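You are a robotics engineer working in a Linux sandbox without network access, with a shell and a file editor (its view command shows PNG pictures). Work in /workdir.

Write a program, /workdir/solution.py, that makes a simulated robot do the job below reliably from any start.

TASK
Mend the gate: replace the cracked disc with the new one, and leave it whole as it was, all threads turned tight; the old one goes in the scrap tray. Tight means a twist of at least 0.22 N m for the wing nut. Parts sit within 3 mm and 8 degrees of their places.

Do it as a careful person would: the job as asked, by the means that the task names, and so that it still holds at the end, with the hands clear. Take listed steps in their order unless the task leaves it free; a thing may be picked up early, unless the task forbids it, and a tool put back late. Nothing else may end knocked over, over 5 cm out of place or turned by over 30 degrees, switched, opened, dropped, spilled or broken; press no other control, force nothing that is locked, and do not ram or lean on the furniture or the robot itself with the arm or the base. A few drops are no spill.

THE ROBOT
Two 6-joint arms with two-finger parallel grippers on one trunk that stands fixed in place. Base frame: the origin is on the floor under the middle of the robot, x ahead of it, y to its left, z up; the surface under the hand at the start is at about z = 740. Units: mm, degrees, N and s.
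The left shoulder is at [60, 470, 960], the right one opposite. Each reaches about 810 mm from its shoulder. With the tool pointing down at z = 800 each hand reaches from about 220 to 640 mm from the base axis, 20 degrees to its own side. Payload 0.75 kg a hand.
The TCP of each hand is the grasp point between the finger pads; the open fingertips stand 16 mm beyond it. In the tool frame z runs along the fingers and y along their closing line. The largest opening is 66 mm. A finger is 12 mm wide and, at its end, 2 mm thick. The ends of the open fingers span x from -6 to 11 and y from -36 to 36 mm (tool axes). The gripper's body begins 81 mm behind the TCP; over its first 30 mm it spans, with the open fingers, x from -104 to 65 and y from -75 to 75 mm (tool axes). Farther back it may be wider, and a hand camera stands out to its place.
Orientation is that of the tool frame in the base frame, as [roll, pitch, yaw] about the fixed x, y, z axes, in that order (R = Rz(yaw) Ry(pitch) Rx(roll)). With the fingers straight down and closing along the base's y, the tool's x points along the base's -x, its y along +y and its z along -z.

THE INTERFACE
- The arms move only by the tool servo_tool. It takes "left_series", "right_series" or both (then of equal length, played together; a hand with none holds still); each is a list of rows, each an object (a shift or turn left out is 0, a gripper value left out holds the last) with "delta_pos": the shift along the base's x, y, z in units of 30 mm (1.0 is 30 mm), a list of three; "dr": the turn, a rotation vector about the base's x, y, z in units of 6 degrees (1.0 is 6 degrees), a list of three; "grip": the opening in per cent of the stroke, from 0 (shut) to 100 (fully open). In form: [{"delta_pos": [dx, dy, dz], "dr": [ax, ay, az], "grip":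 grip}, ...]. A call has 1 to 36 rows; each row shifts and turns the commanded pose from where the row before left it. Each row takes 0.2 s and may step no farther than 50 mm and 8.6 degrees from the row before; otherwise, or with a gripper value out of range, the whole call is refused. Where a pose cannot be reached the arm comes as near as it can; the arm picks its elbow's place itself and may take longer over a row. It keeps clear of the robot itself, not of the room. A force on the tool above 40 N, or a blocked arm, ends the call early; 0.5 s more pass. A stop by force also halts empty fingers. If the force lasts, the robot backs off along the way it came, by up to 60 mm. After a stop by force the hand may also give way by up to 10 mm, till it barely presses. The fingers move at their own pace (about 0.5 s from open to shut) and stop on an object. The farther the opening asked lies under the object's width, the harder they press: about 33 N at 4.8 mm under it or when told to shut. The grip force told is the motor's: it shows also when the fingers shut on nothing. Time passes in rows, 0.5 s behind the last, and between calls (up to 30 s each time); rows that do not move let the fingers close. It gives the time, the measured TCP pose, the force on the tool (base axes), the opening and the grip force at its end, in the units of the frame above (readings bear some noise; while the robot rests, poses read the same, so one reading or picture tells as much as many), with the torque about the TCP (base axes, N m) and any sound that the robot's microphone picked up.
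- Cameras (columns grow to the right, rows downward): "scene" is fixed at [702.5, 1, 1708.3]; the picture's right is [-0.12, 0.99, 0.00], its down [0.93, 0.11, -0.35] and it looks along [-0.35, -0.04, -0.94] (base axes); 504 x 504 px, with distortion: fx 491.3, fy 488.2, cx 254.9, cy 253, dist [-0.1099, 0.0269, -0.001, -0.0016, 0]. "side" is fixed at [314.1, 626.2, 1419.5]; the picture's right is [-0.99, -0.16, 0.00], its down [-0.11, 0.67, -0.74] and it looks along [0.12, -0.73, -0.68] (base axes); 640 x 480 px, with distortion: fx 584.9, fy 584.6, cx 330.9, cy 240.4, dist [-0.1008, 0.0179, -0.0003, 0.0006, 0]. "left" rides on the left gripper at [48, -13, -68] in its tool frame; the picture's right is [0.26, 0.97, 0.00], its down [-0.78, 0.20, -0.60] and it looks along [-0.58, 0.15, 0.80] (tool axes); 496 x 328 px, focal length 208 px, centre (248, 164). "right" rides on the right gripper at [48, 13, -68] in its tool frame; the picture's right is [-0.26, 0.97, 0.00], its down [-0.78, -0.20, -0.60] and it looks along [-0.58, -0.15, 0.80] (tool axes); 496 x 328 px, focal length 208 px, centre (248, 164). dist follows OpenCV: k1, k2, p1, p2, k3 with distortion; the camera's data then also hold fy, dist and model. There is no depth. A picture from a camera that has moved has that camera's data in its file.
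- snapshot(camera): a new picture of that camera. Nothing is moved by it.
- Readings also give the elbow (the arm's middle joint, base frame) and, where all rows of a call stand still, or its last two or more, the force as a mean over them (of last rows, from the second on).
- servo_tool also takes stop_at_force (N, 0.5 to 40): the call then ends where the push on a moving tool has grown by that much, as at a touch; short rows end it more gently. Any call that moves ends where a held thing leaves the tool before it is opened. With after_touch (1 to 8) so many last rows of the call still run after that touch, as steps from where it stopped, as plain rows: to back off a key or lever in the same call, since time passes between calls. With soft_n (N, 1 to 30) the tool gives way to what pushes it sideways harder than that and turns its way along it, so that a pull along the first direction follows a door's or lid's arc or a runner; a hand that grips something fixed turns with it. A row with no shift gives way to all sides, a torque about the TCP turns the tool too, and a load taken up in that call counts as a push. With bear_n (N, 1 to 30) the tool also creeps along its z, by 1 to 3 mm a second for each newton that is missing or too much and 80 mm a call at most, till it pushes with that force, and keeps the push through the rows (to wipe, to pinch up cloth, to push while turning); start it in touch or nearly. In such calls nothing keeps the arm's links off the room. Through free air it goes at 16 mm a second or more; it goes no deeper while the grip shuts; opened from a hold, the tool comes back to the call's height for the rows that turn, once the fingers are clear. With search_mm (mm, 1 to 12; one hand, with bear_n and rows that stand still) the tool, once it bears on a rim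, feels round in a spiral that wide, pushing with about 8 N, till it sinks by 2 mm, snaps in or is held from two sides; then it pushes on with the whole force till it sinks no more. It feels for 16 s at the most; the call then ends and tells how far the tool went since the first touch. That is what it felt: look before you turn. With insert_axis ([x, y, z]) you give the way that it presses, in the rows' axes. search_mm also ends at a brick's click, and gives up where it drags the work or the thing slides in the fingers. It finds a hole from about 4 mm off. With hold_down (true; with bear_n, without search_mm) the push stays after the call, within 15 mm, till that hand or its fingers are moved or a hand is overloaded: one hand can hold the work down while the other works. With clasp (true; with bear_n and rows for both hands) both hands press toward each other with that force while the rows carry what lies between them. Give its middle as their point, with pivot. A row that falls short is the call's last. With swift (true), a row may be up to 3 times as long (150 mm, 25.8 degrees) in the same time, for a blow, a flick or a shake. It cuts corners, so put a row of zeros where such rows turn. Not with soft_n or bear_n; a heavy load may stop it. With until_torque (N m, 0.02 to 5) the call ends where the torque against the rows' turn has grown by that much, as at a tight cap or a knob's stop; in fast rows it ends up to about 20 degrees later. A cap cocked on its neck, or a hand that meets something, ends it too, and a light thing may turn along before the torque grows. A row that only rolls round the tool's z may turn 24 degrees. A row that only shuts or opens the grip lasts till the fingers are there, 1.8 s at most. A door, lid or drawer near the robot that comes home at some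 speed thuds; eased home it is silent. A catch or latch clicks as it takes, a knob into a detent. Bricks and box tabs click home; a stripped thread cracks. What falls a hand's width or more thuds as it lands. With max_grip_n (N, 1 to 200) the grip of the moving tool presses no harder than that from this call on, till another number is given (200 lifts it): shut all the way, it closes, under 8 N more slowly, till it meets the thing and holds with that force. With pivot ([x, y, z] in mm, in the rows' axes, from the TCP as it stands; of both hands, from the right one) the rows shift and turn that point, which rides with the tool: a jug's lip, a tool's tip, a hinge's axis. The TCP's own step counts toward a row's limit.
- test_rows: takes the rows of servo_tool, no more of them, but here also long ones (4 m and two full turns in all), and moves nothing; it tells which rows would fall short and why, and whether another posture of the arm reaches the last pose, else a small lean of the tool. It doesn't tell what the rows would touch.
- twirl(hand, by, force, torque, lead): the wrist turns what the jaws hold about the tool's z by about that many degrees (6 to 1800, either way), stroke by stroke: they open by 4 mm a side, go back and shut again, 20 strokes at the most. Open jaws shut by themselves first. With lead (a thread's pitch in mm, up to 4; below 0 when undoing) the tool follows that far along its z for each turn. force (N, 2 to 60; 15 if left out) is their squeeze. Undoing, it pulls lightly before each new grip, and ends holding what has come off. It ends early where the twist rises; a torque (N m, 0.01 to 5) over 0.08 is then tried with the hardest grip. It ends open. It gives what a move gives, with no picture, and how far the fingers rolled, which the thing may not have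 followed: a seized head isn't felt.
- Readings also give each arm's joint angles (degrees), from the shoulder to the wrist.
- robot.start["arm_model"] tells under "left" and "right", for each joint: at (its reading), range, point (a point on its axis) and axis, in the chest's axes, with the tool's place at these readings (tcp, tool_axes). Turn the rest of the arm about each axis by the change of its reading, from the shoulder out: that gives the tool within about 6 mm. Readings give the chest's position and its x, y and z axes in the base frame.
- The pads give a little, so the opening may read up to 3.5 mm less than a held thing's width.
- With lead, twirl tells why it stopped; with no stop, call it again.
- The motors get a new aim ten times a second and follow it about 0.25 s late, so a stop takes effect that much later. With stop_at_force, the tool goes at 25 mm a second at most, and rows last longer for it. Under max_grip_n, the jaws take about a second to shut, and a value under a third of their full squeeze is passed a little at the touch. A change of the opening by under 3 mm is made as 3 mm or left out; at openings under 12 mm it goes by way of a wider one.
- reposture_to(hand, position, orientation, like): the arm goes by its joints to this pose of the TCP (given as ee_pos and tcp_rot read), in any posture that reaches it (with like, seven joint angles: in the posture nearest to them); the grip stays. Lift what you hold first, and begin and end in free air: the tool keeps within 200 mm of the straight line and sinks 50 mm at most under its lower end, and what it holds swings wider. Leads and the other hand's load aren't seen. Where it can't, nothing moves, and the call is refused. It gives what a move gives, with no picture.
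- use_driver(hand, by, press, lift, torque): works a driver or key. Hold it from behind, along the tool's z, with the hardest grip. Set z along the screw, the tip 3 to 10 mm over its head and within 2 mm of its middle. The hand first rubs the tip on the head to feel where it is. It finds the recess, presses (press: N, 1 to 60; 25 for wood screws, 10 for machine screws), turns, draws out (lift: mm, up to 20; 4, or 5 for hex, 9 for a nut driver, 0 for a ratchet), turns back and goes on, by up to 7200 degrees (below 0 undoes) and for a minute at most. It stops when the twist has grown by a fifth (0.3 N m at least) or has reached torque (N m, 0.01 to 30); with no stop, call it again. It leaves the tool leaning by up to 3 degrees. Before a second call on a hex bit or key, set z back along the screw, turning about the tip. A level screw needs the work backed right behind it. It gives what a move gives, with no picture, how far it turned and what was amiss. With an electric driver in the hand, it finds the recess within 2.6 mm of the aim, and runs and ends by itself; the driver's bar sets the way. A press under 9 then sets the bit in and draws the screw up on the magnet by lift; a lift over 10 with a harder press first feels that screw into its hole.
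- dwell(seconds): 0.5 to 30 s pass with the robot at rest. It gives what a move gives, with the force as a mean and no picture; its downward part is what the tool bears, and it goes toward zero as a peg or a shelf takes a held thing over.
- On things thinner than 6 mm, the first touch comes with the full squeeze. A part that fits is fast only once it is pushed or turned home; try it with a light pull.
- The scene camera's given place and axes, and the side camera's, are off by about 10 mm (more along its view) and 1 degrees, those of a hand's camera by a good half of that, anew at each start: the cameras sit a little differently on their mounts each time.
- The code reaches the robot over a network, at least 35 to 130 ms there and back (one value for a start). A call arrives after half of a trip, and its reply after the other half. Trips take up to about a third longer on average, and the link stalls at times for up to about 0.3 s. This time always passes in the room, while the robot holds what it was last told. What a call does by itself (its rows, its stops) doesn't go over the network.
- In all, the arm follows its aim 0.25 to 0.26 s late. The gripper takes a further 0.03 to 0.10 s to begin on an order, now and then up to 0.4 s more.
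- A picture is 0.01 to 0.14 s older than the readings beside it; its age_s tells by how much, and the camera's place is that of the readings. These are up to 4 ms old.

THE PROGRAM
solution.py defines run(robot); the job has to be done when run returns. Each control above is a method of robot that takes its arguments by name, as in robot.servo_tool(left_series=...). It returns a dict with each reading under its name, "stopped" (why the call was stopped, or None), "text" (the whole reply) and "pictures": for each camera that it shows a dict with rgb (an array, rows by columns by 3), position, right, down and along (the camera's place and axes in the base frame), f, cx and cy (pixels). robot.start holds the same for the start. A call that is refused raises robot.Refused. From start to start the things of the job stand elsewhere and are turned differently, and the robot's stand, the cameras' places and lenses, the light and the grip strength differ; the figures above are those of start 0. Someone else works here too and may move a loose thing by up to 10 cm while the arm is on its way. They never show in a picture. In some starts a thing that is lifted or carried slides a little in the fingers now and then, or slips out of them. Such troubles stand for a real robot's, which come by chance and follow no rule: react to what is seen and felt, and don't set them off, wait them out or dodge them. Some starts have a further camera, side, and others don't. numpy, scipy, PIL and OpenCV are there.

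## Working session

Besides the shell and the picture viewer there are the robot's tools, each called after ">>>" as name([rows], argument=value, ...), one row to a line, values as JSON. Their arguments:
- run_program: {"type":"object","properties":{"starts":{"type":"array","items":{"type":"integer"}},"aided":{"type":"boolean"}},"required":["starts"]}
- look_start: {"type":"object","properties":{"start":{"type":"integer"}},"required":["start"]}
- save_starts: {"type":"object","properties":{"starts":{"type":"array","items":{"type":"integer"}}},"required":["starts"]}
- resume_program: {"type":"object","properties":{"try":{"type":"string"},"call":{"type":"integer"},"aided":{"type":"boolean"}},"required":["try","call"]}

Start 0 reads:
time_s: 0.0
left_ee_pos: [335.1, 115.4, 1005.1]
left_tcp_rot: [179.5, -0.5, 179.8]
left_wrist_force: [0.5, 0.5, -0.2]
left_ft_torque: [0.0, -0.02, 0.01]
left_finger_gap: 66.0
left_finger_force: 0.2
left_joint angles: [52.2, 18.5, 0.0, 75.4, 0.1, 86.8, 51.9]
left_elbow: [153.0, 350.1, 1226.0]
right_ee_pos: [333.7, -117.1, 1017.5]
right_tcp_rot: [-179.4, -0.5, 180.0]
right_wrist_force: [0.0, 0.3, 0.5]
right_ft_torque: [0.04, -0.02, 0.04]
right_finger_gap: 66.0
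right_finger_force: 0.2
right_joint angles: [52.2, 18.1, 0.0, 73.8, 0.0, 89.0, 52.1]
right_elbow: [152.0, -351.9, 1226.9]
chest position: [0.1, 0.1, 960.1]
chest axes: [[1.0, -0.0004, 0.0], [0.0004, 1.0, 0.0], [0.0, 0.0, 1.0]]
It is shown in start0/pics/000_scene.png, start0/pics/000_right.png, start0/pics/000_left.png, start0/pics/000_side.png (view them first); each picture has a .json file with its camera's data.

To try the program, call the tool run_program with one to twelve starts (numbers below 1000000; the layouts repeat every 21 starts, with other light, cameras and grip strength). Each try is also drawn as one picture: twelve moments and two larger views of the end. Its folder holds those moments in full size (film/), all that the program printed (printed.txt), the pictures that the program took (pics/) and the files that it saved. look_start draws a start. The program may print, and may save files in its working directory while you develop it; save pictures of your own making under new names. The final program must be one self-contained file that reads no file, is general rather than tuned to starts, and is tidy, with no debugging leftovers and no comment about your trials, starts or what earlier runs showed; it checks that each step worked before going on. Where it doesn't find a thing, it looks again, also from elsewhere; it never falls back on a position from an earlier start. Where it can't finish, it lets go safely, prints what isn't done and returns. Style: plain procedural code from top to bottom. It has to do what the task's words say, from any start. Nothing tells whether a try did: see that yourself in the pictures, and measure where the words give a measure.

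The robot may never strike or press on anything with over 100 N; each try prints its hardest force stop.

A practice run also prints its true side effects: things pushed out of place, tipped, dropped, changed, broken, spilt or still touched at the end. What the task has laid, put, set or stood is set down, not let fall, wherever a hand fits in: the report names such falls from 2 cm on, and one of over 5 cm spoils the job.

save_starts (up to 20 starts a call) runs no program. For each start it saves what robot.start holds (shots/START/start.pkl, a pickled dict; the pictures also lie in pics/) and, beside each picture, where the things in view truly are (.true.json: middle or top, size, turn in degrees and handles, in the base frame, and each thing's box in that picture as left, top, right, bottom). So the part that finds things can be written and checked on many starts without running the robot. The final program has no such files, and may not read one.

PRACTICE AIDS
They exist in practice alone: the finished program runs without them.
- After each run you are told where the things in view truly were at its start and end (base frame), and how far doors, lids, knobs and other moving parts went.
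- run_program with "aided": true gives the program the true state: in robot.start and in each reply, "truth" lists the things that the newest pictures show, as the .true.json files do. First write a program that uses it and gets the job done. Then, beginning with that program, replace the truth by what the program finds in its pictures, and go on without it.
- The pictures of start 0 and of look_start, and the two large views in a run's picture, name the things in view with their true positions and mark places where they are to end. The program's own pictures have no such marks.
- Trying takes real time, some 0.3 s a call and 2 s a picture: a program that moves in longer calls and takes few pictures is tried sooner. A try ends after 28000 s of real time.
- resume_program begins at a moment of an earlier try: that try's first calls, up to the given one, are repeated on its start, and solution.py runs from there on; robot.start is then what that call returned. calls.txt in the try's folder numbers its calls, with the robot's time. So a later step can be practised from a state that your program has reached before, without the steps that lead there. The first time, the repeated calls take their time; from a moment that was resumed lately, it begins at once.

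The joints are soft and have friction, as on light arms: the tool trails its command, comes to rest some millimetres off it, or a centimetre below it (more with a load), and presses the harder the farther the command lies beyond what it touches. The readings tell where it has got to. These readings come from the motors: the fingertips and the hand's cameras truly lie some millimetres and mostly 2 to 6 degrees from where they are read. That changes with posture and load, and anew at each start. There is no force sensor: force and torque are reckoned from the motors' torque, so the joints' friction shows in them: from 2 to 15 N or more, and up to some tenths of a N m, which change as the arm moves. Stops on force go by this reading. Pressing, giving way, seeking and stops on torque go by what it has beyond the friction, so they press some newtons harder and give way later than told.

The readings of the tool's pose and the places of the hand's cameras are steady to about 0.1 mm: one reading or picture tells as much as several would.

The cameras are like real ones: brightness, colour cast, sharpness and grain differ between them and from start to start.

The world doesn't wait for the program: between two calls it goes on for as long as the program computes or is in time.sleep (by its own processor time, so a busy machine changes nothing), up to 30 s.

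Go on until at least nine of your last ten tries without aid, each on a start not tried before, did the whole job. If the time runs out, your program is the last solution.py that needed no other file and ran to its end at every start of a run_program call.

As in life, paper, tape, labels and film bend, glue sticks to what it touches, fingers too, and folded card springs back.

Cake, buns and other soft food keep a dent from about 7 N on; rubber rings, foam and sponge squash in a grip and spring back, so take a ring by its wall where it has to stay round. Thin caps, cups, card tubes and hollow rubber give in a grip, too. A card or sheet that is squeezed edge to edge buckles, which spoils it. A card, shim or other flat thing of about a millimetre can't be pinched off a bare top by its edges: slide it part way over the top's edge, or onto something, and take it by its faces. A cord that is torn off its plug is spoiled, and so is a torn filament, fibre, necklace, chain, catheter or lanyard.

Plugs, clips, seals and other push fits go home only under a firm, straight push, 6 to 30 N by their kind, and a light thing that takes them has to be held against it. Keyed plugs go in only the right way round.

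```bash
cd /workdir; ls -laR . | head -50; cat start0/pics/*.json; nproc; python3 -c "import sys, cv2, scipy, numpy; print(sys.version, cv2.__version__, scipy.__version__, numpy.__version__)"
```

```text
.:
total 16
drwxr-xr-x  4 agent agent 4096 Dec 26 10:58 .
drwxr-xr-x 22 root  root  4096 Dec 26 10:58 ..
drwxr-xr-x  2 agent agent 4096 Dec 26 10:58 pics
drwxr-xr-x  3 agent agent 4096 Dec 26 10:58 start0

./pics:
total 8
drwxr-xr-x 2 agent agent 4096 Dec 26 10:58 .
drwxr-xr-x 4 agent agent 4096 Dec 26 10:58 ..

./start0:
total 12
drwxr-xr-x 3 agent agent 4096 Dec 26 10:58 .
drwxr-xr-x 4 agent agent 4096 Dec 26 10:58 ..
drwxr-xr-x 2 agent agent 4096 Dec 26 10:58 pics

./start0/pics:
total 1352
drwxr-xr-x 2 agent agent   4096 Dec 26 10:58 .
drwxr-xr-x 3 agent agent   4096 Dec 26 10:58 ..
-rw-r--r-- 1 agent agent    195 Jan  1  1970 000_left.json
-rw-r--r-- 1 agent agent 261057 Jan  1  1970 000_left.png
-rw-r--r-- 1 agent agent    199 Jan  1  1970 000_right.json
-rw-r--r-- 1 agent agent 250494 Jan  1  1970 000_right.png
-rw-r--r-- 1 agent agent    271 Jan  1  1970 000_scene.json
-rw-r--r-- 1 agent agent 392018 Jan  1  1970 000_scene.png
-rw-r--r-- 1 agent agent    276 Jan  1  1970 000_side.json
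-rw-r--r-- 1 agent agent 447133 Jan  1  1970 000_side.png
{"position": [288.7, 101.8, 1073.0], "right": [-0.2511, 0.9679, 0.0118], "down": [0.7825, 0.1958, 0.591], "along": [0.5697, 0.1577, -0.8066], "f": 208.3, "cx": 248.0, "cy": 164.0, "age_s": 0.026}{"position": [285.7, -103.3, 1085.8], "right": [0.2562, 0.9665, -0.0123], "down": [0.7814, -0.1995, 0.5914], "along": [0.5691, -0.1611, -0.8063], "f": 208.3, "cx": 248.0, "cy": 164.0, "age_s": 0.023}{"position": [702.5, 1.0, 1708.3], "right": [-0.115, 0.9934, 0.0], "down": [0.9308, 0.1078, -0.3494], "along": [-0.3471, -0.0402, -0.937], "f": 491.3, "cx": 254.9, "cy": 253.0, "fy": 488.2, "dist": [-0.1099, 0.0269, -0.001, -0.0016, 0], "model": "radial", "age_s": 0.039}{"position": [314.1, 626.2, 1419.5], "right": [-0.9865, -0.1636, 0.0], "down": [-0.1107, 0.6674, -0.7364], "along": [0.1205, -0.7265, -0.6766], "f": 584.9, "cx": 330.9, "cy": 240.4, "fy": 584.6, "dist": [-0.1008, 0.0179, -0.0003, 0.0006, 0], "model": "radial", "age_s": 0.026}2
3.13.15 (main, Aug  5 2026, 12:25:43) [GCC 15.3.0] 4.12.0 1.16.1 2.3.5
```

View /workdir/start0/pics/000_scene.png

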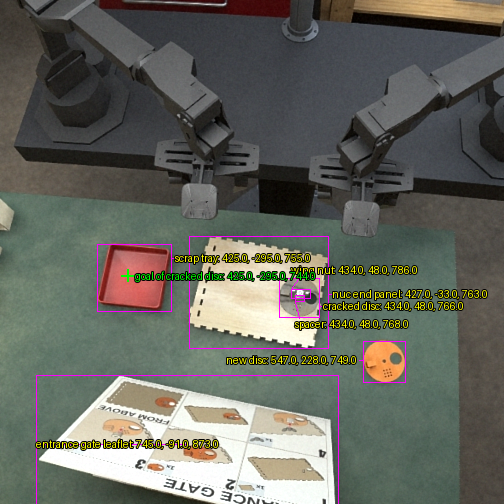

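View /workdir/start0/pics/000_side.png

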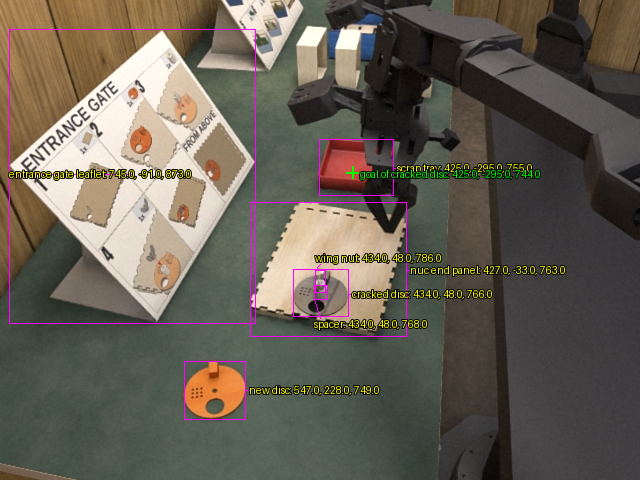

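View /workdir/start0/pics/000_left.png

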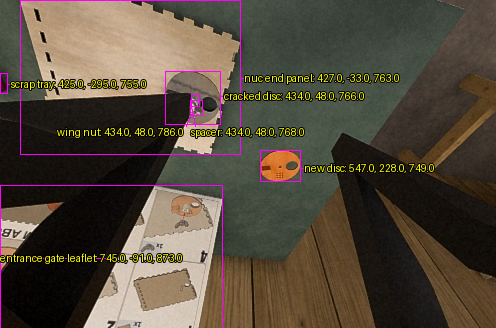

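View /workdir/start0/pics/000_right.png

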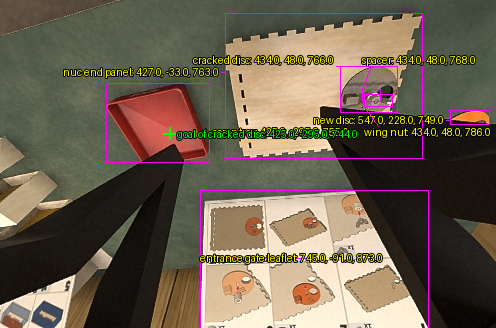

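>>> save_starts(starts=[0,1,2,3,4,5,6,7,8,9,10,11,12,13,14,15,16,17,18,19])

```text
shots/0: start.pkl, pics/000_scene.true.json, pics/000_right.true.json, pics/000_left.true.json, pics/000_side.true.json
shots/1: start.pkl, pics/000_scene.true.json, pics/000_right.true.json, pics/000_left.true.json, pics/000_side.true.json
shots/2: start.pkl, pics/000_scene.true.json, pics/000_right.true.json, pics/000_left.true.json, pics/000_side.true.json
shots/3: start.pkl, pics/000_scene.true.json, pics/000_right.true.json, pics/000_left.true.json, pics/000_side.true.json
shots/4: start.pkl, pics/000_scene.true.json, pics/000_right.true.json, pics/000_left.true.json, pics/000_side.true.json
shots/5: start.pkl, pics/000_scene.true.json, pics/000_right.true.json, pics/000_left.true.json, pics/000_side.true.json
shots/6: start.pkl, pics/000_scene.true.json, pics/000_right.true.json, pics/000_left.true.json, pics/000_side.true.json
shots/7: start.pkl, pics/000_scene.true.json, pics/000_right.true.json, pics/000_left.true.json, pics/000_side.true.json
shots/8: start.pkl, pics/000_scene.true.json, pics/000_right.true.json, pics/000_left.true.json, pics/000_side.true.json
shots/9: start.pkl, pics/000_scene.true.json, pics/000_right.true.json, pics/000_left.true.json, pics/000_side.true.json
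shots/10: start.pkl, pics/000_scene.true.json, pics/000_right.true.json, pics/000_left.true.json, pics/000_side.true.json
shots/11: start.pkl, pics/000_scene.true.json, pics/000_right.true.json, pics/000_left.true.json, pics/000_side.true.json
shots/12: start.pkl, pics/000_scene.true.json, pics/000_right.true.json, pics/000_left.true.json, pics/000_side.true.json
shots/13: start.pkl, pics/000_scene.true.json, pics/000_right.true.json, pics/000_left.true.json, pics/000_side.true.json
shots/14: start.pkl, pics/000_scene.true.json, pics/000_right.true.json, pics/000_left.true.json, pics/000_side.true.json
shots/15: start.pkl, pics/000_scene.true.json, pics/000_right.true.json, pics/000_left.true.json, pics/000_side.true.json
shots/16: start.pkl, pics/000_scene.true.json, pics/000_right.true.json, pics/000_left.true.json, pics/000_side.true.json
shots/17: start.pkl, pics/000_scene.true.json, pics/000_right.true.json, pics/000_left.true.json, pics/000_side.true.json
shots/18: start.pkl, pics/000_scene.true.json, pics/000_right.true.json, pics/000_left.true.json, pics/000_side.true.json
shots/19: start.pkl, pics/000_scene.true.json, pics/000_right.true.json, pics/000_left.true.json, pics/000_side.true.json
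```

```bash
cd /workdir; ls -R shots/0 shots/1; cat shots/0/pics/000_scene.true.json; python3 -c "
import pickle
d=pickle.load(open('shots/0/start.pkl','rb'))
for k,v in d.items():
    if k=='pictures':
        for c,p in v.items(): print(c,{a:(b.shape if hasattr(b,'shape') else b) for a,b in p.items()})
    else: print(k,v)
"
```

```text
shots/0:
pics
start.pkl

shots/0/pics:
000_left.json
000_left.png
000_left.true.json
000_right.json
000_right.png
000_right.true.json
000_scene.json
000_scene.png
000_scene.true.json
000_side.json
000_side.png
000_side.true.json

shots/1:
pics
start.pkl

shots/1/pics:
000_left.json
000_left.png
000_left.true.json
000_right.json
000_right.png
000_right.true.json
000_scene.json
000_scene.png
000_scene.true.json
000_side.json
000_side.png
000_side.true.json
{"time_s": 0.0, "things": [{"name": "nuc end panel", "centre": [427.0, -33.0, 763.0], "size": [254.0, 200.0, 46.0], "yaw": -95.0, "tilt": 0, "foot_top_z": [740.0, 786.0], "box": [189, 236, 328, 348]}, {"name": "new disc", "centre": [547.0, 228.0, 749.0], "size": [82.0, 82.0, 18.0], "yaw": -72.0, "tilt": 0, "foot_top_z": [740.0, 758.0], "box": [363, 341, 405, 382]}, {"name": "spacer", "centre": [434.0, 48.0, 768.0], "size": [18.0, 18.0, 16.0], "yaw": -95.0, "tilt": 0, "foot_top_z": [760.0, 776.0], "box": [295, 295, 304, 301]}, {"name": "wing nut", "centre": [434.0, 48.0, 786.0], "size": [36.0, 14.0, 20.0], "yaw": -95.0, "tilt": 0, "foot_top_z": [776.0, 796.0], "box": [291, 289, 310, 298]}, {"name": "cracked disc", "centre": [434.0, 48.0, 766.0], "size": [82.0, 82.0, 18.0], "yaw": -95.0, "tilt": 0, "foot_top_z": [757.0, 775.0], "box": [279, 278, 319, 317]}, {"name": "scrap", "top": [425.0, -295.0, 744.0], "size": [124.0, 124.0], "yaw": -90.0}, {"name": "scrap tray", "centre": [425.0, -295.0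, 755.0], "size": [130.0, 130.0, 30.0], "yaw": -90.0, "tilt": 0, "foot_top_z": [740.0, 770.0], "box": [97, 244, 171, 311]}, {"name": "entrance gate leaflet", "centre": [745.0, -91.0, 873.0], "size": [420.0, 193.0, 265.0], "yaw": -95.0, "tilt": 0, "foot_top_z": [740.0, 1005.0], "box": [36, 375, 338, 512]}]}stopped None
text time_s: 0.0
left_ee_pos: [335.1, 115.4, 1005.1]
left_tcp_rot: [179.5, -0.5, 179.8]
left_wrist_force: [0.5, 0.5, -0.2]
left_ft_torque: [0.0, -0.02, 0.01]
left_finger_gap: 66.0
left_finger_force: 0.2
left_joint angles: [52.2, 18.5, 0.0, 75.4, 0.1, 86.8, 51.9]
left_elbow: [153.0, 350.1, 1226.0]
right_ee_pos: [333.7, -117.1, 1017.5]
right_tcp_rot: [-179.4, -0.5, 180.0]
right_wrist_force: [0.0, 0.3, 0.5]
right_ft_torque: [0.04, -0.02, 0.04]
right_finger_gap: 66.0
right_finger_force: 0.2
right_joint angles: [52.2, 18.1, 0.0, 73.8, 0.0, 89.0, 52.1]
right_elbow: [152.0, -351.9, 1226.9]
chest position: [0.1, 0.1, 960.1]
chest axes: [[1.0, -0.0004, 0.0], [0.0004, 1.0, 0.0], [0.0, 0.0, 1.0]]
time_s 0.0
left_ee_pos [335.1, 115.4, 1005.1]
left_tcp_rot [179.5, -0.5, 179.8]
left_wrist_force [0.5, 0.5, -0.2]
left_ft_torque [0.0, -0.02, 0.01]
left_finger_gap 66.0
left_finger_force 0.2
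left_joint angles [52.2, 18.5, 0.0, 75.4, 0.1, 86.8, 51.9]
left_elbow [153.0, 350.1, 1226.0]
right_ee_pos [333.7, -117.1, 1017.5]
right_tcp_rot [-179.4, -0.5, 180.0]
right_wrist_force [0.0, 0.3, 0.5]
right_ft_torque [0.04, -0.02, 0.04]
right_finger_gap 66.0
right_finger_force 0.2
right_joint angles [52.2, 18.1, 0.0, 73.8, 0.0, 89.0, 52.1]
right_elbow [152.0, -351.9, 1226.9]
chest position [0.1, 0.1, 960.1]
chest axes [[1.0, -0.0004, 0.0], [0.0004, 1.0, 0.0], [0.0, 0.0, 1.0]]
scene {'position': (3,), 'right': (3,), 'down': (3,), 'along': (3,), 'f': 491.3, 'cx': 254.9, 'cy': 253.0, 'fy': 488.2, 'dist': (5,), 'model': 'radial', 'age_s': 0.039, 'rgb': (504, 504, 3)}
right {'position': (3,), 'right': (3,), 'down': (3,), 'along': (3,), 'f': 208.3, 'cx': 248.0, 'cy': 164.0, 'age_s': 0.023, 'rgb': (328, 496, 3)}
left {'position': (3,), 'right': (3,), 'down': (3,), 'along': (3,), 'f': 208.3, 'cx': 248.0, 'cy': 164.0, 'age_s': 0.026, 'rgb': (328, 496, 3)}
side {'position': (3,), 'right': (3,), 'down': (3,), 'along': (3,), 'f': 584.9, 'cx': 330.9, 'cy': 240.4, 'fy': 584.6, 'dist': (5,), 'model': 'radial', 'age_s': 0.026, 'rgb': (480, 640, 3)}
arm_model {'left': {'at': [52.17, 18.54, 0.0, 75.39, 0.11, 86.79, 51.91], 'range': [[-175.0, 175.0], [-104.0, 70.0], [0.0, 0.0], [2.0, 178.0], [-175.0, 175.0], [-105.0, 126.0], [-175.0, 175.0]], 'point': [[60.0, 470.0, -48.0], [60.0, 470.0, 0.0], [60.0, 470.0, 0.0], [153.1, 350.1, 265.5], [275.5, 192.5, 251.8], [336.7, 113.7, 244.9], [335.7, 114.6, 140.2]], 'axis': [[0.0, 0.0, -1.0], [0.7899, 0.6133, 0.0], [0.0, 0.0, 0.0], [0.7899, 0.6133, 0.0], [-0.6118, 0.788, 0.0685], [0.7898, 0.6134, -0.002], [0.0093, -0.0087, 0.9999]], 'slides': [False, False, False, False, False, False, False], 'tcp': [334.9, 115.4, 45.2], 'tool_axes': [[-1.0, 0.0037, 0.0085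], [0.0038, 1.0, 0.0087], [-0.0085, 0.0087, -0.9999]]}, 'right': {'at': [52.2, 18.06, 0.0, 73.76, 0.01, 88.99, 52.08], 'range': [[-175.0, 175.0], [-104.0, 70.0], [0.0, 0.0], [2.0, 178.0], [-175.0, 175.0], [-105.0, 126.0], [-175.0, 175.0]], 'point': [[60.0, -470.0, -48.1], [60.0, -470.0, 0.0], [60.0, -470.0, 0.0], [151.7, -351.8, 266.7], [274.2, -193.8, 260.4], [335.5, -114.8, 257.2], [334.6, -116.0, 152.4]], 'axis': [[0.0, 0.0, 1.0], [-0.7901, 0.6129, 0.0], [0.0, 0.0, 0.0], [-0.7901, 0.6129, 0.0], [0.6126, 0.7897, -0.0319], [-0.7901, 0.6129, 0.0003], [-0.009, -0.0112, -0.9999]], 'slides': [False, False, False, False, False, False, False], 'tcp': [333.8, -117.1, 57.5], 'tool_axes': [[-1.0, -0.0012, 0.0082], [-0.0013, 0.9999, -0.0112], [-0.0082, -0.0112, -0.9999]]}}
```

>>> save_starts(starts=[20,21,22,23,24,25,26,27,28,29,30,31,32,33,34,35,36,37,38,39])

```text
shots/20: start.pkl, pics/000_scene.true.json, pics/000_right.true.json, pics/000_left.true.json, pics/000_side.true.json
shots/21: start.pkl, pics/000_scene.true.json, pics/000_right.true.json, pics/000_left.true.json, pics/000_side.true.json
shots/22: start.pkl, pics/000_scene.true.json, pics/000_right.true.json, pics/000_left.true.json, pics/000_side.true.json
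shots/23: start.pkl, pics/000_scene.true.json, pics/000_right.true.json, pics/000_left.true.json, pics/000_side.true.json
shots/24: start.pkl, pics/000_scene.true.json, pics/000_right.true.json, pics/000_left.true.json, pics/000_side.true.json
shots/25: start.pkl, pics/000_scene.true.json, pics/000_right.true.json, pics/000_left.true.json, pics/000_side.true.json
shots/26: start.pkl, pics/000_scene.true.json, pics/000_right.true.json, pics/000_left.true.json, pics/000_side.true.json
shots/27: start.pkl, pics/000_scene.true.json, pics/000_right.true.json, pics/000_left.true.json, pics/000_side.true.json
shots/28: start.pkl, pics/000_scene.true.json, pics/000_right.true.json, pics/000_left.true.json, pics/000_side.true.json
shots/29: start.pkl, pics/000_scene.true.json, pics/000_right.true.json, pics/000_left.true.json, pics/000_side.true.json
shots/30: start.pkl, pics/000_scene.true.json, pics/000_right.true.json, pics/000_left.true.json, pics/000_side.true.json
shots/31: start.pkl, pics/000_scene.true.json, pics/000_right.true.json, pics/000_left.true.json, pics/000_side.true.json
shots/32: start.pkl, pics/000_scene.true.json, pics/000_right.true.json, pics/000_left.true.json, pics/000_side.true.json
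shots/33: start.pkl, pics/000_scene.true.json, pics/000_right.true.json, pics/000_left.true.json, pics/000_side.true.json
shots/34: start.pkl, pics/000_scene.true.json, pics/000_right.true.json, pics/000_left.true.json, pics/000_side.true.json
shots/35: start.pkl, pics/000_scene.true.json, pics/000_right.true.json, pics/000_left.true.json, pics/000_side.true.json
shots/36: start.pkl, pics/000_scene.true.json, pics/000_right.true.json, pics/000_left.true.json, pics/000_side.true.json
shots/37: start.pkl, pics/000_scene.true.json, pics/000_right.true.json, pics/000_left.true.json, pics/000_side.true.json
shots/38: start.pkl, pics/000_scene.true.json, pics/000_right.true.json, pics/000_left.true.json, pics/000_side.true.json
shots/39: start.pkl, pics/000_scene.true.json, pics/000_right.true.json, pics/000_left.true.json, pics/000_side.true.json
```

```bash
cd /workdir; mkdir -p w; cat > w/list.py <<'E'
import json,pickle
for s in range(40):
    d=pickle.load(open(f'shots/{s}/start.pkl','rb'))
    T={}
    for c in ('scene','side','left','right'):
        try:
            for t in json.load(open(f'shots/{s}/pics/000_{c}.true.json'))['things']: T[t['name']]=t
        except Exception as e: pass
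    print(s,list(d['pictures']), d['left_ee_pos'], d['chest position'], d['pictures']['scene']['position'],d['pictures']['scene']['rgb'].shape)
    for n,t in T.items():
        if n=='scrap': continue
        print('    ',n,t.get('centre'),t.get('size'),t.get('yaw'),t.get('foot_top_z'))
E
python3 w/list.py | head -190
python3 - <<'E'
import cv2,numpy as np
ims=[cv2.resize(cv2.imread(f'/workdir/shots/{s}/pics/000_scene.png'),(400,400),interpolation=cv2.INTER_AREA) for s in range(20)]
cv2.imwrite('/workdir/w/m.png',np.vstack([np.hstack(ims[i*5:i*5+5]) for i in range(4)]))
E
```

```text
0 ['scene', 'right', 'left', 'side'] [335.1, 115.4, 1005.1] [0.1, 0.1, 960.1] [7.0250e+02 1.0000e+00 1.7083e+03] (504, 504, 3)
     nuc end panel [427.0, -33.0, 763.0] [254.0, 200.0, 46.0] -95.0 [740.0, 786.0]
     new disc [547.0, 228.0, 749.0] [82.0, 82.0, 18.0] -72.0 [740.0, 758.0]
     spacer [434.0, 48.0, 768.0] [18.0, 18.0, 16.0] -95.0 [760.0, 776.0]
     wing nut [434.0, 48.0, 786.0] [36.0, 14.0, 20.0] -95.0 [776.0, 796.0]
     cracked disc [434.0, 48.0, 766.0] [82.0, 82.0, 18.0] -95.0 [757.0, 775.0]
     scrap tray [425.0, -295.0, 755.0] [130.0, 130.0, 30.0] -90.0 [740.0, 770.0]
     entrance gate leaflet [745.0, -91.0, 873.0] [420.0, 193.0, 265.0] -95.0 [740.0, 1005.0]
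1 ['scene', 'right', 'left', 'side'] [323.6, 143.7, 1012.7] [-0.1, -0.1, 960.0] [ 243.3   23.9 1687.1] (504, 504, 3)
     nuc end panel [364.0, -39.0, 763.0] [254.0, 200.0, 46.0] -89.0 [740.0, 786.0]
     new disc [534.0, 87.0, 749.0] [82.0, 82.0, 18.0] -24.0 [740.0, 758.0]
     spacer [363.0, 42.0, 768.0] [18.0, 18.0, 16.0] -89.0 [760.0, 776.0]
     wing nut [363.0, 42.0, 786.0] [36.0, 14.0, 20.0] -89.0 [776.0, 796.0]
     cracked disc [363.0, 42.0, 766.0] [82.0, 82.0, 18.0] -89.0 [757.0, 775.0]
     scrap tray [425.0, -295.0, 755.0] [130.0, 130.0, 30.0] -90.0 [740.0, 770.0]
     entrance gate leaflet [747.0, -77.0, 873.0] [420.0, 193.0, 265.0] -79.0 [740.0, 1005.0]
2 ['scene', 'right', 'left', 'side'] [341.5, 95.3, 1000.5] [0.1, 0.1, 959.9] [  97.9 -228.  1650.7] (504, 504, 3)
     nuc end panel [347.0, -119.0, 763.0] [254.0, 200.0, 46.0] -100.0 [740.0, 786.0]
     new disc [471.0, 100.0, 749.0] [82.0, 82.0, 18.0] -4.0 [740.0, 758.0]
     spacer [361.0, -40.0, 768.0] [18.0, 18.0, 16.0] -100.0 [760.0, 776.0]
     wing nut [361.0, -40.0, 786.0] [36.0, 14.0, 20.0] -100.0 [776.0, 796.0]
     cracked disc [361.0, -40.0, 766.0] [82.0, 82.0, 18.0] -100.0 [757.0, 775.0]
     scrap tray [375.0, -345.0, 755.0] [130.0, 130.0, 30.0] -90.0 [740.0, 770.0]
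     entrance gate leaflet [707.0, -145.0, 873.0] [420.0, 193.0, 265.0] -102.0 [740.0, 1005.0]
3 ['scene', 'right', 'left', 'side'] [323.3, 143.6, 996.8] [0.0, 0.0, 960.0] [ 270.8    7.7 1724.9] (504, 504, 3)
     nuc end panel [441.0, -35.0, 763.0] [254.0, 200.0, 46.0] -78.0 [740.0, 786.0]
     new disc [525.0, 226.0, 749.0] [82.0, 82.0, 18.0] -111.0 [740.0, 758.0]
     spacer [424.0, 45.0, 768.0] [18.0, 18.0, 16.0] -78.0 [760.0, 776.0]
     wing nut [424.0, 45.0, 786.0] [36.0, 14.0, 20.0] -78.0 [776.0, 796.0]
     cracked disc [424.0, 45.0, 766.0] [82.0, 82.0, 18.0] -78.0 [757.0, 775.0]
     scrap tray [425.0, -295.0, 755.0] [130.0, 130.0, 30.0] -90.0 [740.0, 770.0]
4 ['scene', 'right', 'left', 'side'] [315.0, 162.7, 1080.1] [0.2, 0.0, 959.9] [ 256.3 -241.  1667. ] (504, 504, 3)
     nuc end panel [425.0, -13.0, 763.0] [254.0, 200.0, 46.0] -93.0 [740.0, 786.0]
     new disc [599.0, 155.0, 749.0] [82.0, 82.0, 18.0] 89.0 [740.0, 758.0]
     spacer [429.0, 68.0, 768.0] [18.0, 18.0, 16.0] -93.0 [760.0, 776.0]
     wing nut [429.0, 68.0, 786.0] [36.0, 14.0, 20.0] -93.0 [776.0, 796.0]
     cracked disc [429.0, 68.0, 766.0] [82.0, 82.0, 18.0] -93.0 [757.0, 775.0]
     scrap tray [475.0, -245.0, 755.0] [130.0, 130.0, 30.0] -90.0 [740.0, 770.0]
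5 ['scene', 'right', 'left', 'side'] [355.7, 219.1, 1029.8] [-0.0, 0.2, 959.9] [ -15.8 -271.2 2044.9] (504, 504, 3)
     nuc end panel [441.0, 3.0, 763.0] [254.0, 200.0, 46.0] -78.0 [740.0, 786.0]
     new disc [397.0, 283.0, 749.0] [82.0, 82.0, 18.0] 106.0 [740.0, 758.0]
     spacer [423.0, 82.0, 768.0] [18.0, 18.0, 16.0] -78.0 [760.0, 776.0]
     wing nut [423.0, 82.0, 786.0] [36.0, 14.0, 20.0] -78.0 [776.0, 796.0]
     cracked disc [423.0, 82.0, 766.0] [82.0, 82.0, 18.0] -78.0 [757.0, 775.0]
     scrap tray [425.0, -295.0, 755.0] [130.0, 130.0, 30.0] -90.0 [740.0, 770.0]
6 ['scene', 'right', 'left', 'side'] [309.8, 172.5, 1075.8] [-0.0, 0.1, 960.1] [  46.8 -255.  2020. ] (504, 504, 3)
     nuc end panel [462.0, 32.0, 763.0] [254.0, 200.0, 46.0] -104.0 [740.0, 786.0]
     new disc [499.0, 268.0, 749.0] [82.0, 82.0, 18.0] -44.0 [740.0, 758.0]
     spacer [481.0, 110.0, 768.0] [18.0, 18.0, 16.0] -104.0 [760.0, 776.0]
     wing nut [481.0, 110.0, 786.0] [36.0, 14.0, 20.0] -104.0 [776.0, 796.0]
     cracked disc [481.0, 110.0, 766.0] [82.0, 82.0, 18.0] -104.0 [757.0, 775.0]
     scrap tray [425.0, -295.0, 755.0] [130.0, 130.0, 30.0] -90.0 [740.0, 770.0]
7 ['scene', 'right', 'left', 'side'] [346.4, 74.9, 1018.7] [0.1, -0.0, 960.0] [ 669.9 -314.  1661. ] (504, 504, 3)
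     nuc end panel [454.0, -112.0, 763.0] [254.0, 200.0, 46.0] -89.0 [740.0, 786.0]
     new disc [504.0, 154.0, 749.0] [82.0, 82.0, 18.0] 70.0 [740.0, 758.0]
     spacer [454.0, -31.0, 768.0] [18.0, 18.0, 16.0] -89.0 [760.0, 776.0]
     wing nut [454.0, -31.0, 786.0] [36.0, 14.0, 20.0] -89.0 [776.0, 796.0]
     cracked disc [454.0, -31.0, 766.0] [82.0, 82.0, 18.0] -89.0 [757.0, 775.0]
     scrap tray [475.0, -345.0, 755.0] [130.0, 130.0, 30.0] -90.0 [740.0, 770.0]
8 ['scene', 'right', 'left', 'side'] [275.2, 91.7, 1071.1] [0.0, 0.1, 959.9] [  81.9  -80.9 1688. ] (504, 504, 3)
     nuc end panel [337.0, -76.0, 763.0] [254.0, 200.0, 46.0] -100.0 [740.0, 786.0]
     new disc [535.0, 66.0, 749.0] [82.0, 82.0, 18.0] -5.0 [740.0, 758.0]
     spacer [351.0, 3.0, 768.0] [18.0, 18.0, 16.0] -100.0 [760.0, 776.0]
     wing nut [351.0, 3.0, 786.0] [36.0, 14.0, 20.0] -100.0 [776.0, 796.0]
     cracked disc [351.0, 3.0, 766.0] [82.0, 82.0, 18.0] -100.0 [757.0, 775.0]
     scrap tray [375.0, -395.0, 755.0] [130.0, 130.0, 30.0] -90.0 [740.0, 770.0]
9 ['scene', 'right', 'left', 'side'] [343.9, 87.0, 1037.4] [-0.1, -0.1, 960.1] [ 328.7 -422.1 1668.5] (504, 504, 3)
     nuc end panel [483.0, -158.0, 763.0] [254.0, 200.0, 46.0] -88.0 [740.0, 786.0]
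     new disc [533.0, 102.0, 749.0] [82.0, 82.0, 18.0] 146.0 [740.0, 758.0]
     spacer [481.0, -77.0, 768.0] [18.0, 18.0, 16.0] -88.0 [760.0, 776.0]
     wing nut [481.0, -77.0, 786.0] [36.0, 14.0, 20.0] -88.0 [776.0, 796.0]
     cracked disc [481.0, -77.0, 766.0] [82.0, 82.0, 18.0] -88.0 [757.0, 775.0]
     scrap tray [525.0, -395.0, 755.0] [130.0, 130.0, 30.0] -90.0 [740.0, 770.0]
     entrance gate leaflet [762.0, -168.0, 873.0] [420.0, 193.0, 265.0] -78.0 [740.0, 1005.0]
10 ['scene', 'right', 'left', 'side'] [394.3, 138.1, 956.0] [0.2, -0.2, 959.9] [ 149.2   -4.7 1711. ] (504, 504, 3)
     nuc end panel [392.0, -62.0, 763.0] [254.0, 200.0, 46.0] -81.0 [740.0, 786.0]
     new disc [429.0, 149.0, 749.0] [82.0, 82.0, 18.0] -103.0 [740.0, 758.0]
     spacer [380.0, 18.0, 768.0] [18.0, 18.0, 16.0] -81.0 [760.0, 776.0]
     wing nut [380.0, 18.0, 786.0] [36.0, 14.0, 20.0] -81.0 [776.0, 796.0]
     cracked disc [380.0, 18.0, 766.0] [82.0, 82.0, 18.0] -81.0 [757.0, 775.0]
     scrap tray [375.0, -345.0, 755.0] [130.0, 130.0, 30.0] -90.0 [740.0, 770.0]
     entrance gate leaflet [733.0, -7.0, 873.0] [420.0, 193.0, 265.0] -99.0 [740.0, 1005.0]
11 ['scene', 'right', 'left', 'side'] [352.3, 35.9, 1009.0] [-0.0, -0.0, 960.0] [ 192.7 -221.7 1711.9] (504, 504, 3)
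     nuc end panel [372.0, -117.0, 763.0] [254.0, 200.0, 46.0] -95.0 [740.0, 786.0]
     new disc [571.0, 71.0, 749.0] [82.0, 82.0, 18.0] 44.0 [740.0, 758.0]
     spacer [379.0, -37.0, 768.0] [18.0, 18.0, 16.0] -95.0 [760.0, 776.0]
     wing nut [379.0, -37.0, 786.0] [36.0, 14.0, 20.0] -95.0 [776.0, 796.0]
     cracked disc [379.0, -37.0, 766.0] [82.0, 82.0, 18.0] -95.0 [757.0, 775.0]
     scrap tray [425.0, -345.0, 755.0] [130.0, 130.0, 30.0] -90.0 [740.0, 770.0]
     entrance gate leaflet [798.0, -190.0, 873.0] [420.0, 193.0, 265.0] -82.0 [740.0, 1005.0]
12 ['scene', 'right', 'left', 'side'] [304.5, 180.9, 1069.6] [0.0, 0.1, 960.1] [ 195.   -15.  1681.4] (504, 504, 3)
     nuc end panel [411.0, 60.0, 763.0] [254.0, 200.0, 46.0] -95.0 [740.0, 786.0]
     new disc [509.0, 262.0, 749.0] [82.0, 82.0, 18.0] -4.0 [740.0, 758.0]
     spacer [418.0, 140.0, 768.0] [18.0, 18.0, 16.0] -95.0 [760.0, 776.0]
     wing nut [418.0, 140.0, 786.0] [36.0, 14.0, 20.0] -95.0 [776.0, 796.0]
     cracked disc [418.0, 140.0, 766.0] [82.0, 82.0, 18.0] -95.0 [757.0, 775.0]
     scrap tray [425.0, -195.0, 755.0] [130.0, 130.0, 30.0] -90.0 [740.0, 770.0]
13 ['scene', 'right', 'left', 'side'] [413.7, 284.9, 1016.4] [0.1, 0.0, 960.0] [ 177.2 -188.7 1669.2] (504, 504, 3)
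     nuc end panel [488.0, 23.0, 763.0] [254.0, 200.0, 46.0] -81.0 [740.0, 786.0]
     new disc [514.0, 288.0, 749.0] [82.0, 82.0, 18.0] -102.0 [740.0, 758.0]
     spacer [475.0, 103.0, 768.0] [18.0, 18.0, 16.0] -81.0 [760.0, 776.0]
     wing nut [475.0, 103.0, 786.0] [36.0, 14.0, 20.0] -81.0 [776.0, 796.0]
     cracked disc [475.0, 103.0, 766.0] [82.0, 82.0, 18.0] -81.0 [757.0, 775.0]
     scrap tray [425.0, -245.0, 755.0] [130.0, 130.0, 30.0] -90.0 [740.0, 770.0]
14 ['scene', 'right', 'left', 'side'] [319.0, 155.0, 1059.8] [-0.1, -0.0, 960.0] [ 209.2 -199.  1717.8] (504, 504, 3)
     nuc end panel [358.0, 6.0, 763.0] [254.0, 200.0, 46.0] -96.0 [740.0, 786.0]
     new disc [399.0, 227.0, 749.0] [82.0, 82.0, 18.0] -51.0 [740.0, 758.0]
     spacer [367.0, 86.0, 768.0] [18.0, 18.0, 16.0] -96.0 [760.0, 776.0]
     wing nut [367.0, 86.0, 786.0] [36.0, 14.0, 20.0] -96.0 [776.0, 796.0]
     cracked disc [367.0, 86.0, 766.0] [82.0, 82.0, 18.0] -96.0 [757.0, 775.0]
     scrap tray [375.0, -345.0, 755.0] [130.0, 130.0, 30.0] -90.0 [740.0, 770.0]
     entrance gate leaflet [720.0, -76.0, 873.0] [420.0, 193.0, 265.0] -92.0 [740.0, 1005.0]
15 ['scene', 'right', 'left', 'side'] [323.9, 143.7, 998.4] [0.0, 0.1, 960.1] [ 115.8  -24.8 1671.5] (504, 504, 3)
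     nuc end panel [421.0, -50.0, 763.0] [254.0, 200.0, 46.0] -84.0 [740.0, 786.0]
     new disc [570.0, 177.0, 749.0] [82.0, 82.0, 18.0] 108.0 [740.0, 758.0]
     spacer [412.0, 31.0, 768.0] [18.0, 18.0, 16.0] -84.0 [760.0, 776.0]
     wing nut [412.0, 31.0, 786.0] [36.0, 14.0, 20.0] -84.0 [776.0, 796.0]
     cracked disc [412.0, 31.0, 766.0] [82.0, 82.0, 18.0] -84.0 [757.0, 775.0]
     scrap tray [425.0, -295.0, 755.0] [130.0, 130.0, 30.0] -90.0 [740.0, 770.0]
     entrance gate leaflet [802.0, -88.0, 873.0] [420.0, 193.0, 265.0] -96.0 [740.0, 1005.0]
16 ['scene', 'right', 'left', 'side'] [351.1, 40.2, 954.8] [-0.2, 0.1, 959.9] [ 100.  -157.6 2075.5] (504, 504, 3)
     nuc end panel [473.0, -140.0, 763.0] [254.0, 200.0, 46.0] -98.0 [740.0, 786.0]
     new disc [460.0, 132.0, 749.0] [82.0, 82.0, 18.0] 32.0 [740.0, 758.0]
     spacer [485.0, -60.0, 768.0] [18.0, 18.0, 16.0] -98.0 [760.0, 776.0]
     wing nut [485.0, -60.0, 786.0] [36.0, 14.0, 20.0] -98.0 [776.0, 796.0]
     cracked disc [485.0, -60.0, 766.0] [82.0, 82.0, 18.0] -98.0 [757.0, 775.0]
     scrap tray [475.0, -395.0, 755.0] [130.0, 130.0, 30.0] -90.0 [740.0, 770.0]
17 ['scene', 'right', 'left', 'side'] [324.4, 141.9, 1046.7] [0.1, 0.0, 959.9] [ 254.5  -53.3 1780.9] (504, 504, 3)
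     nuc end panel [429.0, -39.0, 763.0] [254.0, 200.0, 46.0] -70.0 [740.0, 786.0]
     new disc [671.0, 187.0, 749.0] [82.0, 82.0, 18.0] -59.0 [740.0, 758.0]
     spacer [401.0, 37.0, 768.0] [18.0, 18.0, 16.0] -70.0 [760.0, 776.0]
     wing nut [401.0, 37.0, 786.0] [36.0, 14.0, 20.0] -70.0 [776.0, 796.0]
     cracked disc [401.0, 37.0, 766.0] [82.0, 82.0, 18.0] -70.0 [757.0, 775.0]
     scrap tray [425.0, -295.0, 755.0] [130.0, 130.0, 30.0] -90.0 [740.0, 770.0]
18 ['scene', 'right', 'left', 'side'] [382.4, 168.7, 988.7] [0.0, 0.0, 960.1] [  42.5  -42.5 2052.7] (504, 504, 3)
     nuc end panel [409.0, -24.0, 763.0] [254.0, 200.0, 46.0] -95.0 [740.0, 786.0]
     new disc [411.0, 173.0, 749.0] [82.0, 82.0, 18.0] -98.0 [740.0, 758.0]
     spacer [415.0, 57.0, 768.0] [18.0, 18.0, 16.0] -95.0 [760.0, 776.0]
     wing nut [415.0, 57.0, 786.0] [36.0, 14.0, 20.0] -95.0 [776.0, 796.0]
     cracked disc [415.0, 57.0, 766.0] [82.0, 82.0, 18.0] -95.0 [757.0, 775.0]
     scrap tray [425.0, -245.0, 755.0] [130.0, 130.0, 30.0] -90.0 [740.0, 770.0]
     entrance gate leaflet [771.0, 75.0, 873.0] [420.0, 193.0, 265.0] -106.0 [740.0, 1005.0]
19 ['scene', 'right', 'left', 'side'] [384.9, 284.0, 1088.0] [0.1, -0.2, 960.1] [ 292.7  100.3 1726.3] (504, 504, 3)
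     nuc end panel [464.0, 45.0, 763.0] [254.0, 200.0, 46.0] -58.0 [740.0, 786.0]
     new disc [535.0, 285.0, 749.0] [82.0, 82.0, 18.0] -12.0 [740.0, 758.0]
     spacer [421.0, 114.0, 768.0] [18.0, 18.0, 16.0] -58.0 [760.0, 776.0]
     wing nut [421.0, 114.0, 786.0] [36.0, 14.0, 20.0] -58.0 [776.0, 796.0]
     cracked disc [421.0, 114.0, 766.0] [82.0, 82.0, 18.0] -58.0 [757.0, 775.0]
     scrap tray [425.0, -195.0, 755.0] [130.0, 130.0, 30.0] -90.0 [740.0, 770.0]
20 ['scene', 'right', 'left', 'side'] [349.8, 52.2, 987.8] [0.0, 0.0, 960.0] [  51.6  -94.3 1693.5] (504, 504, 3)
     nuc end panel [401.0, -151.0, 763.0] [254.0, 200.0, 46.0] -81.0 [740.0, 786.0]
     new disc [382.0, 111.0, 749.0] [82.0, 82.0, 18.0] -80.0 [740.0, 758.0]
     spacer [389.0, -71.0, 768.0] [18.0, 18.0, 16.0] -81.0 [760.0, 776.0]
     wing nut [389.0, -71.0, 786.0] [36.0, 14.0, 20.0] -81.0 [776.0, 796.0]
     cracked disc [389.0, -71.0, 766.0] [82.0, 82.0, 18.0] -81.0 [757.0, 775.0]
     scrap tray [375.0, -395.0, 755.0] [130.0, 130.0, 30.0] -90.0 [740.0, 770.0]
     entrance gate leaflet [695.0, -51.0, 873.0] [420.0, 193.0, 265.0] -106.0 [740.0, 1005.0]
21 ['scene', 'right', 'left', 'side'] [381.6, 171.3, 991.1] [0.1, -0.2, 960.1] [ 186.2  168.4 1699.5] (504, 504, 3)
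     nuc end panel [427.0, -33.0, 763.0] [254.0, 200.0, 46.0] -95.0 [740.0, 786.0]
     new disc [547.0, 228.0, 749.0] [82.0, 82.0, 18.0] -72.0 [740.0, 758.0]
     spacer [434.0, 48.0, 768.0] [18.0, 18.0, 16.0] -95.0 [760.0, 776.0]
     wing nut [434.0, 48.0, 786.0] [36.0, 14.0, 20.0] -95.0 [776.0, 796.0]
     cracked disc [434.0, 48.0, 766.0] [82.0, 82.0, 18.0] -95.0 [757.0, 775.0]
     scrap tray [425.0, -295.0, 755.0] [130.0, 130.0, 30.0] -90.0 [740.0, 770.0]
22 ['scene', 'right', 'left', 'side'] [376.9, 180.6, 984.3] [0.0, 0.1, 959.9] [ 250.9  -73.5 1691.1] (504, 504, 3)
     nuc end panel [364.0, -39.0, 763.0] [254.0, 200.0, 46.0] -89.0 [740.0, 786.0]
     new disc [534.0, 87.0, 749.0] [82.0, 82.0, 18.0] -24.0 [740.0, 758.0]
     spacer [363.0, 42.0, 768.0] [18.0, 18.0, 16.0] -89.0 [760.0, 776.0]
     wing nut [363.0, 42.0, 786.0] [36.0, 14.0, 20.0] -89.0 [776.0, 796.0]
     cracked disc [363.0, 42.0, 766.0] [82.0, 82.0, 18.0] -89.0 [757.0, 775.0]
     scrap tray [425.0, -295.0, 755.0] [130.0, 130.0, 30.0] -90.0 [740.0, 770.0]
     entrance gate leaflet [747.0, -77.0, 873.0] [420.0, 193.0, 265.0] -79.0 [740.0, 1005.0]
23 ['scene', 'right', 'left', 'side'] [348.6, 66.2, 1039.0] [-0.1, 0.0, 960.0] [ 534.1 -176.2 1688.1] (504, 504, 3)
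     nuc end panel [347.0, -119.0, 763.0] [254.0, 200.0, 46.0] -100.0 [740.0, 786.0]
     new disc [471.0, 100.0, 749.0] [82.0, 82.0, 18.0] -4.0 [740.0, 758.0]
     spacer [361.0, -40.0, 768.0] [18.0, 18.0, 16.0] -100.0 [760.0, 776.0]
     wing nut [361.0, -40.0, 786.0] [36.0, 14.0, 20.0] -100.0 [776.0, 796.0]
     cracked disc [361.0, -40.0, 766.0] [82.0, 82.0, 18.0] -100.0 [757.0, 775.0]
     scrap tray [375.0, -345.0, 755.0] [130.0, 130.0, 30.0] -90.0 [740.0, 770.0]
     entrance gate leaflet [707.0, -145.0, 873.0] [420.0, 193.0, 265.0] -102.0 [740.0, 1005.0]
24 ['scene', 'right', 'left', 'side'] [367.2, 199.0, 1004.2] [-0.1, 0.1, 960.0] [ 280.6  -32.  1728.3] (504, 504, 3)
     nuc end panel [441.0, -35.0, 763.0] [254.0, 200.0, 46.0] -78.0 [740.0, 786.0]
     new disc [525.0, 226.0, 749.0] [82.0, 82.0, 18.0] -111.0 [740.0, 758.0]
     spacer [424.0, 45.0, 768.0] [18.0, 18.0, 16.0] -78.0 [760.0, 776.0]
     wing nut [424.0, 45.0, 786.0] [36.0, 14.0, 20.0] -78.0 [776.0, 796.0]
     cracked disc [424.0, 45.0, 766.0] [82.0, 82.0, 18.0] -78.0 [757.0, 775.0]
     scrap tray [425.0, -295.0, 755.0] [130.0, 130.0, 30.0] -90.0 [740.0, 770.0]
25 ['scene', 'right', 'left', 'side'] [319.8, 152.2, 1016.9] [-0.0, 0.0, 960.0] [  99.9  -74.4 2007.9] (504, 504, 3)
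     nuc end panel [425.0, -13.0, 763.0] [254.0, 200.0, 46.0] -93.0 [740.0, 786.0]
     new disc [599.0, 155.0, 749.0] [82.0, 82.0, 18.0] 89.0 [740.0, 758.0]Traceback (most recent call last):
  File "/workdir/w/list.py", line 12, in <module>
    print('    ',n,t.get('centre'),t.get('size'),t.get('yaw'),t.get('foot_top_z'))
    ~~~~~^^^^^^^^^^^^^^^^^^^^^^^^^^^^^^^^^^^^^^^^^^^^^^^^^^^^^^^^^^^^^^^^^^^^^^^^^
BrokenPipeError: [Errno 32] Broken pipe
```

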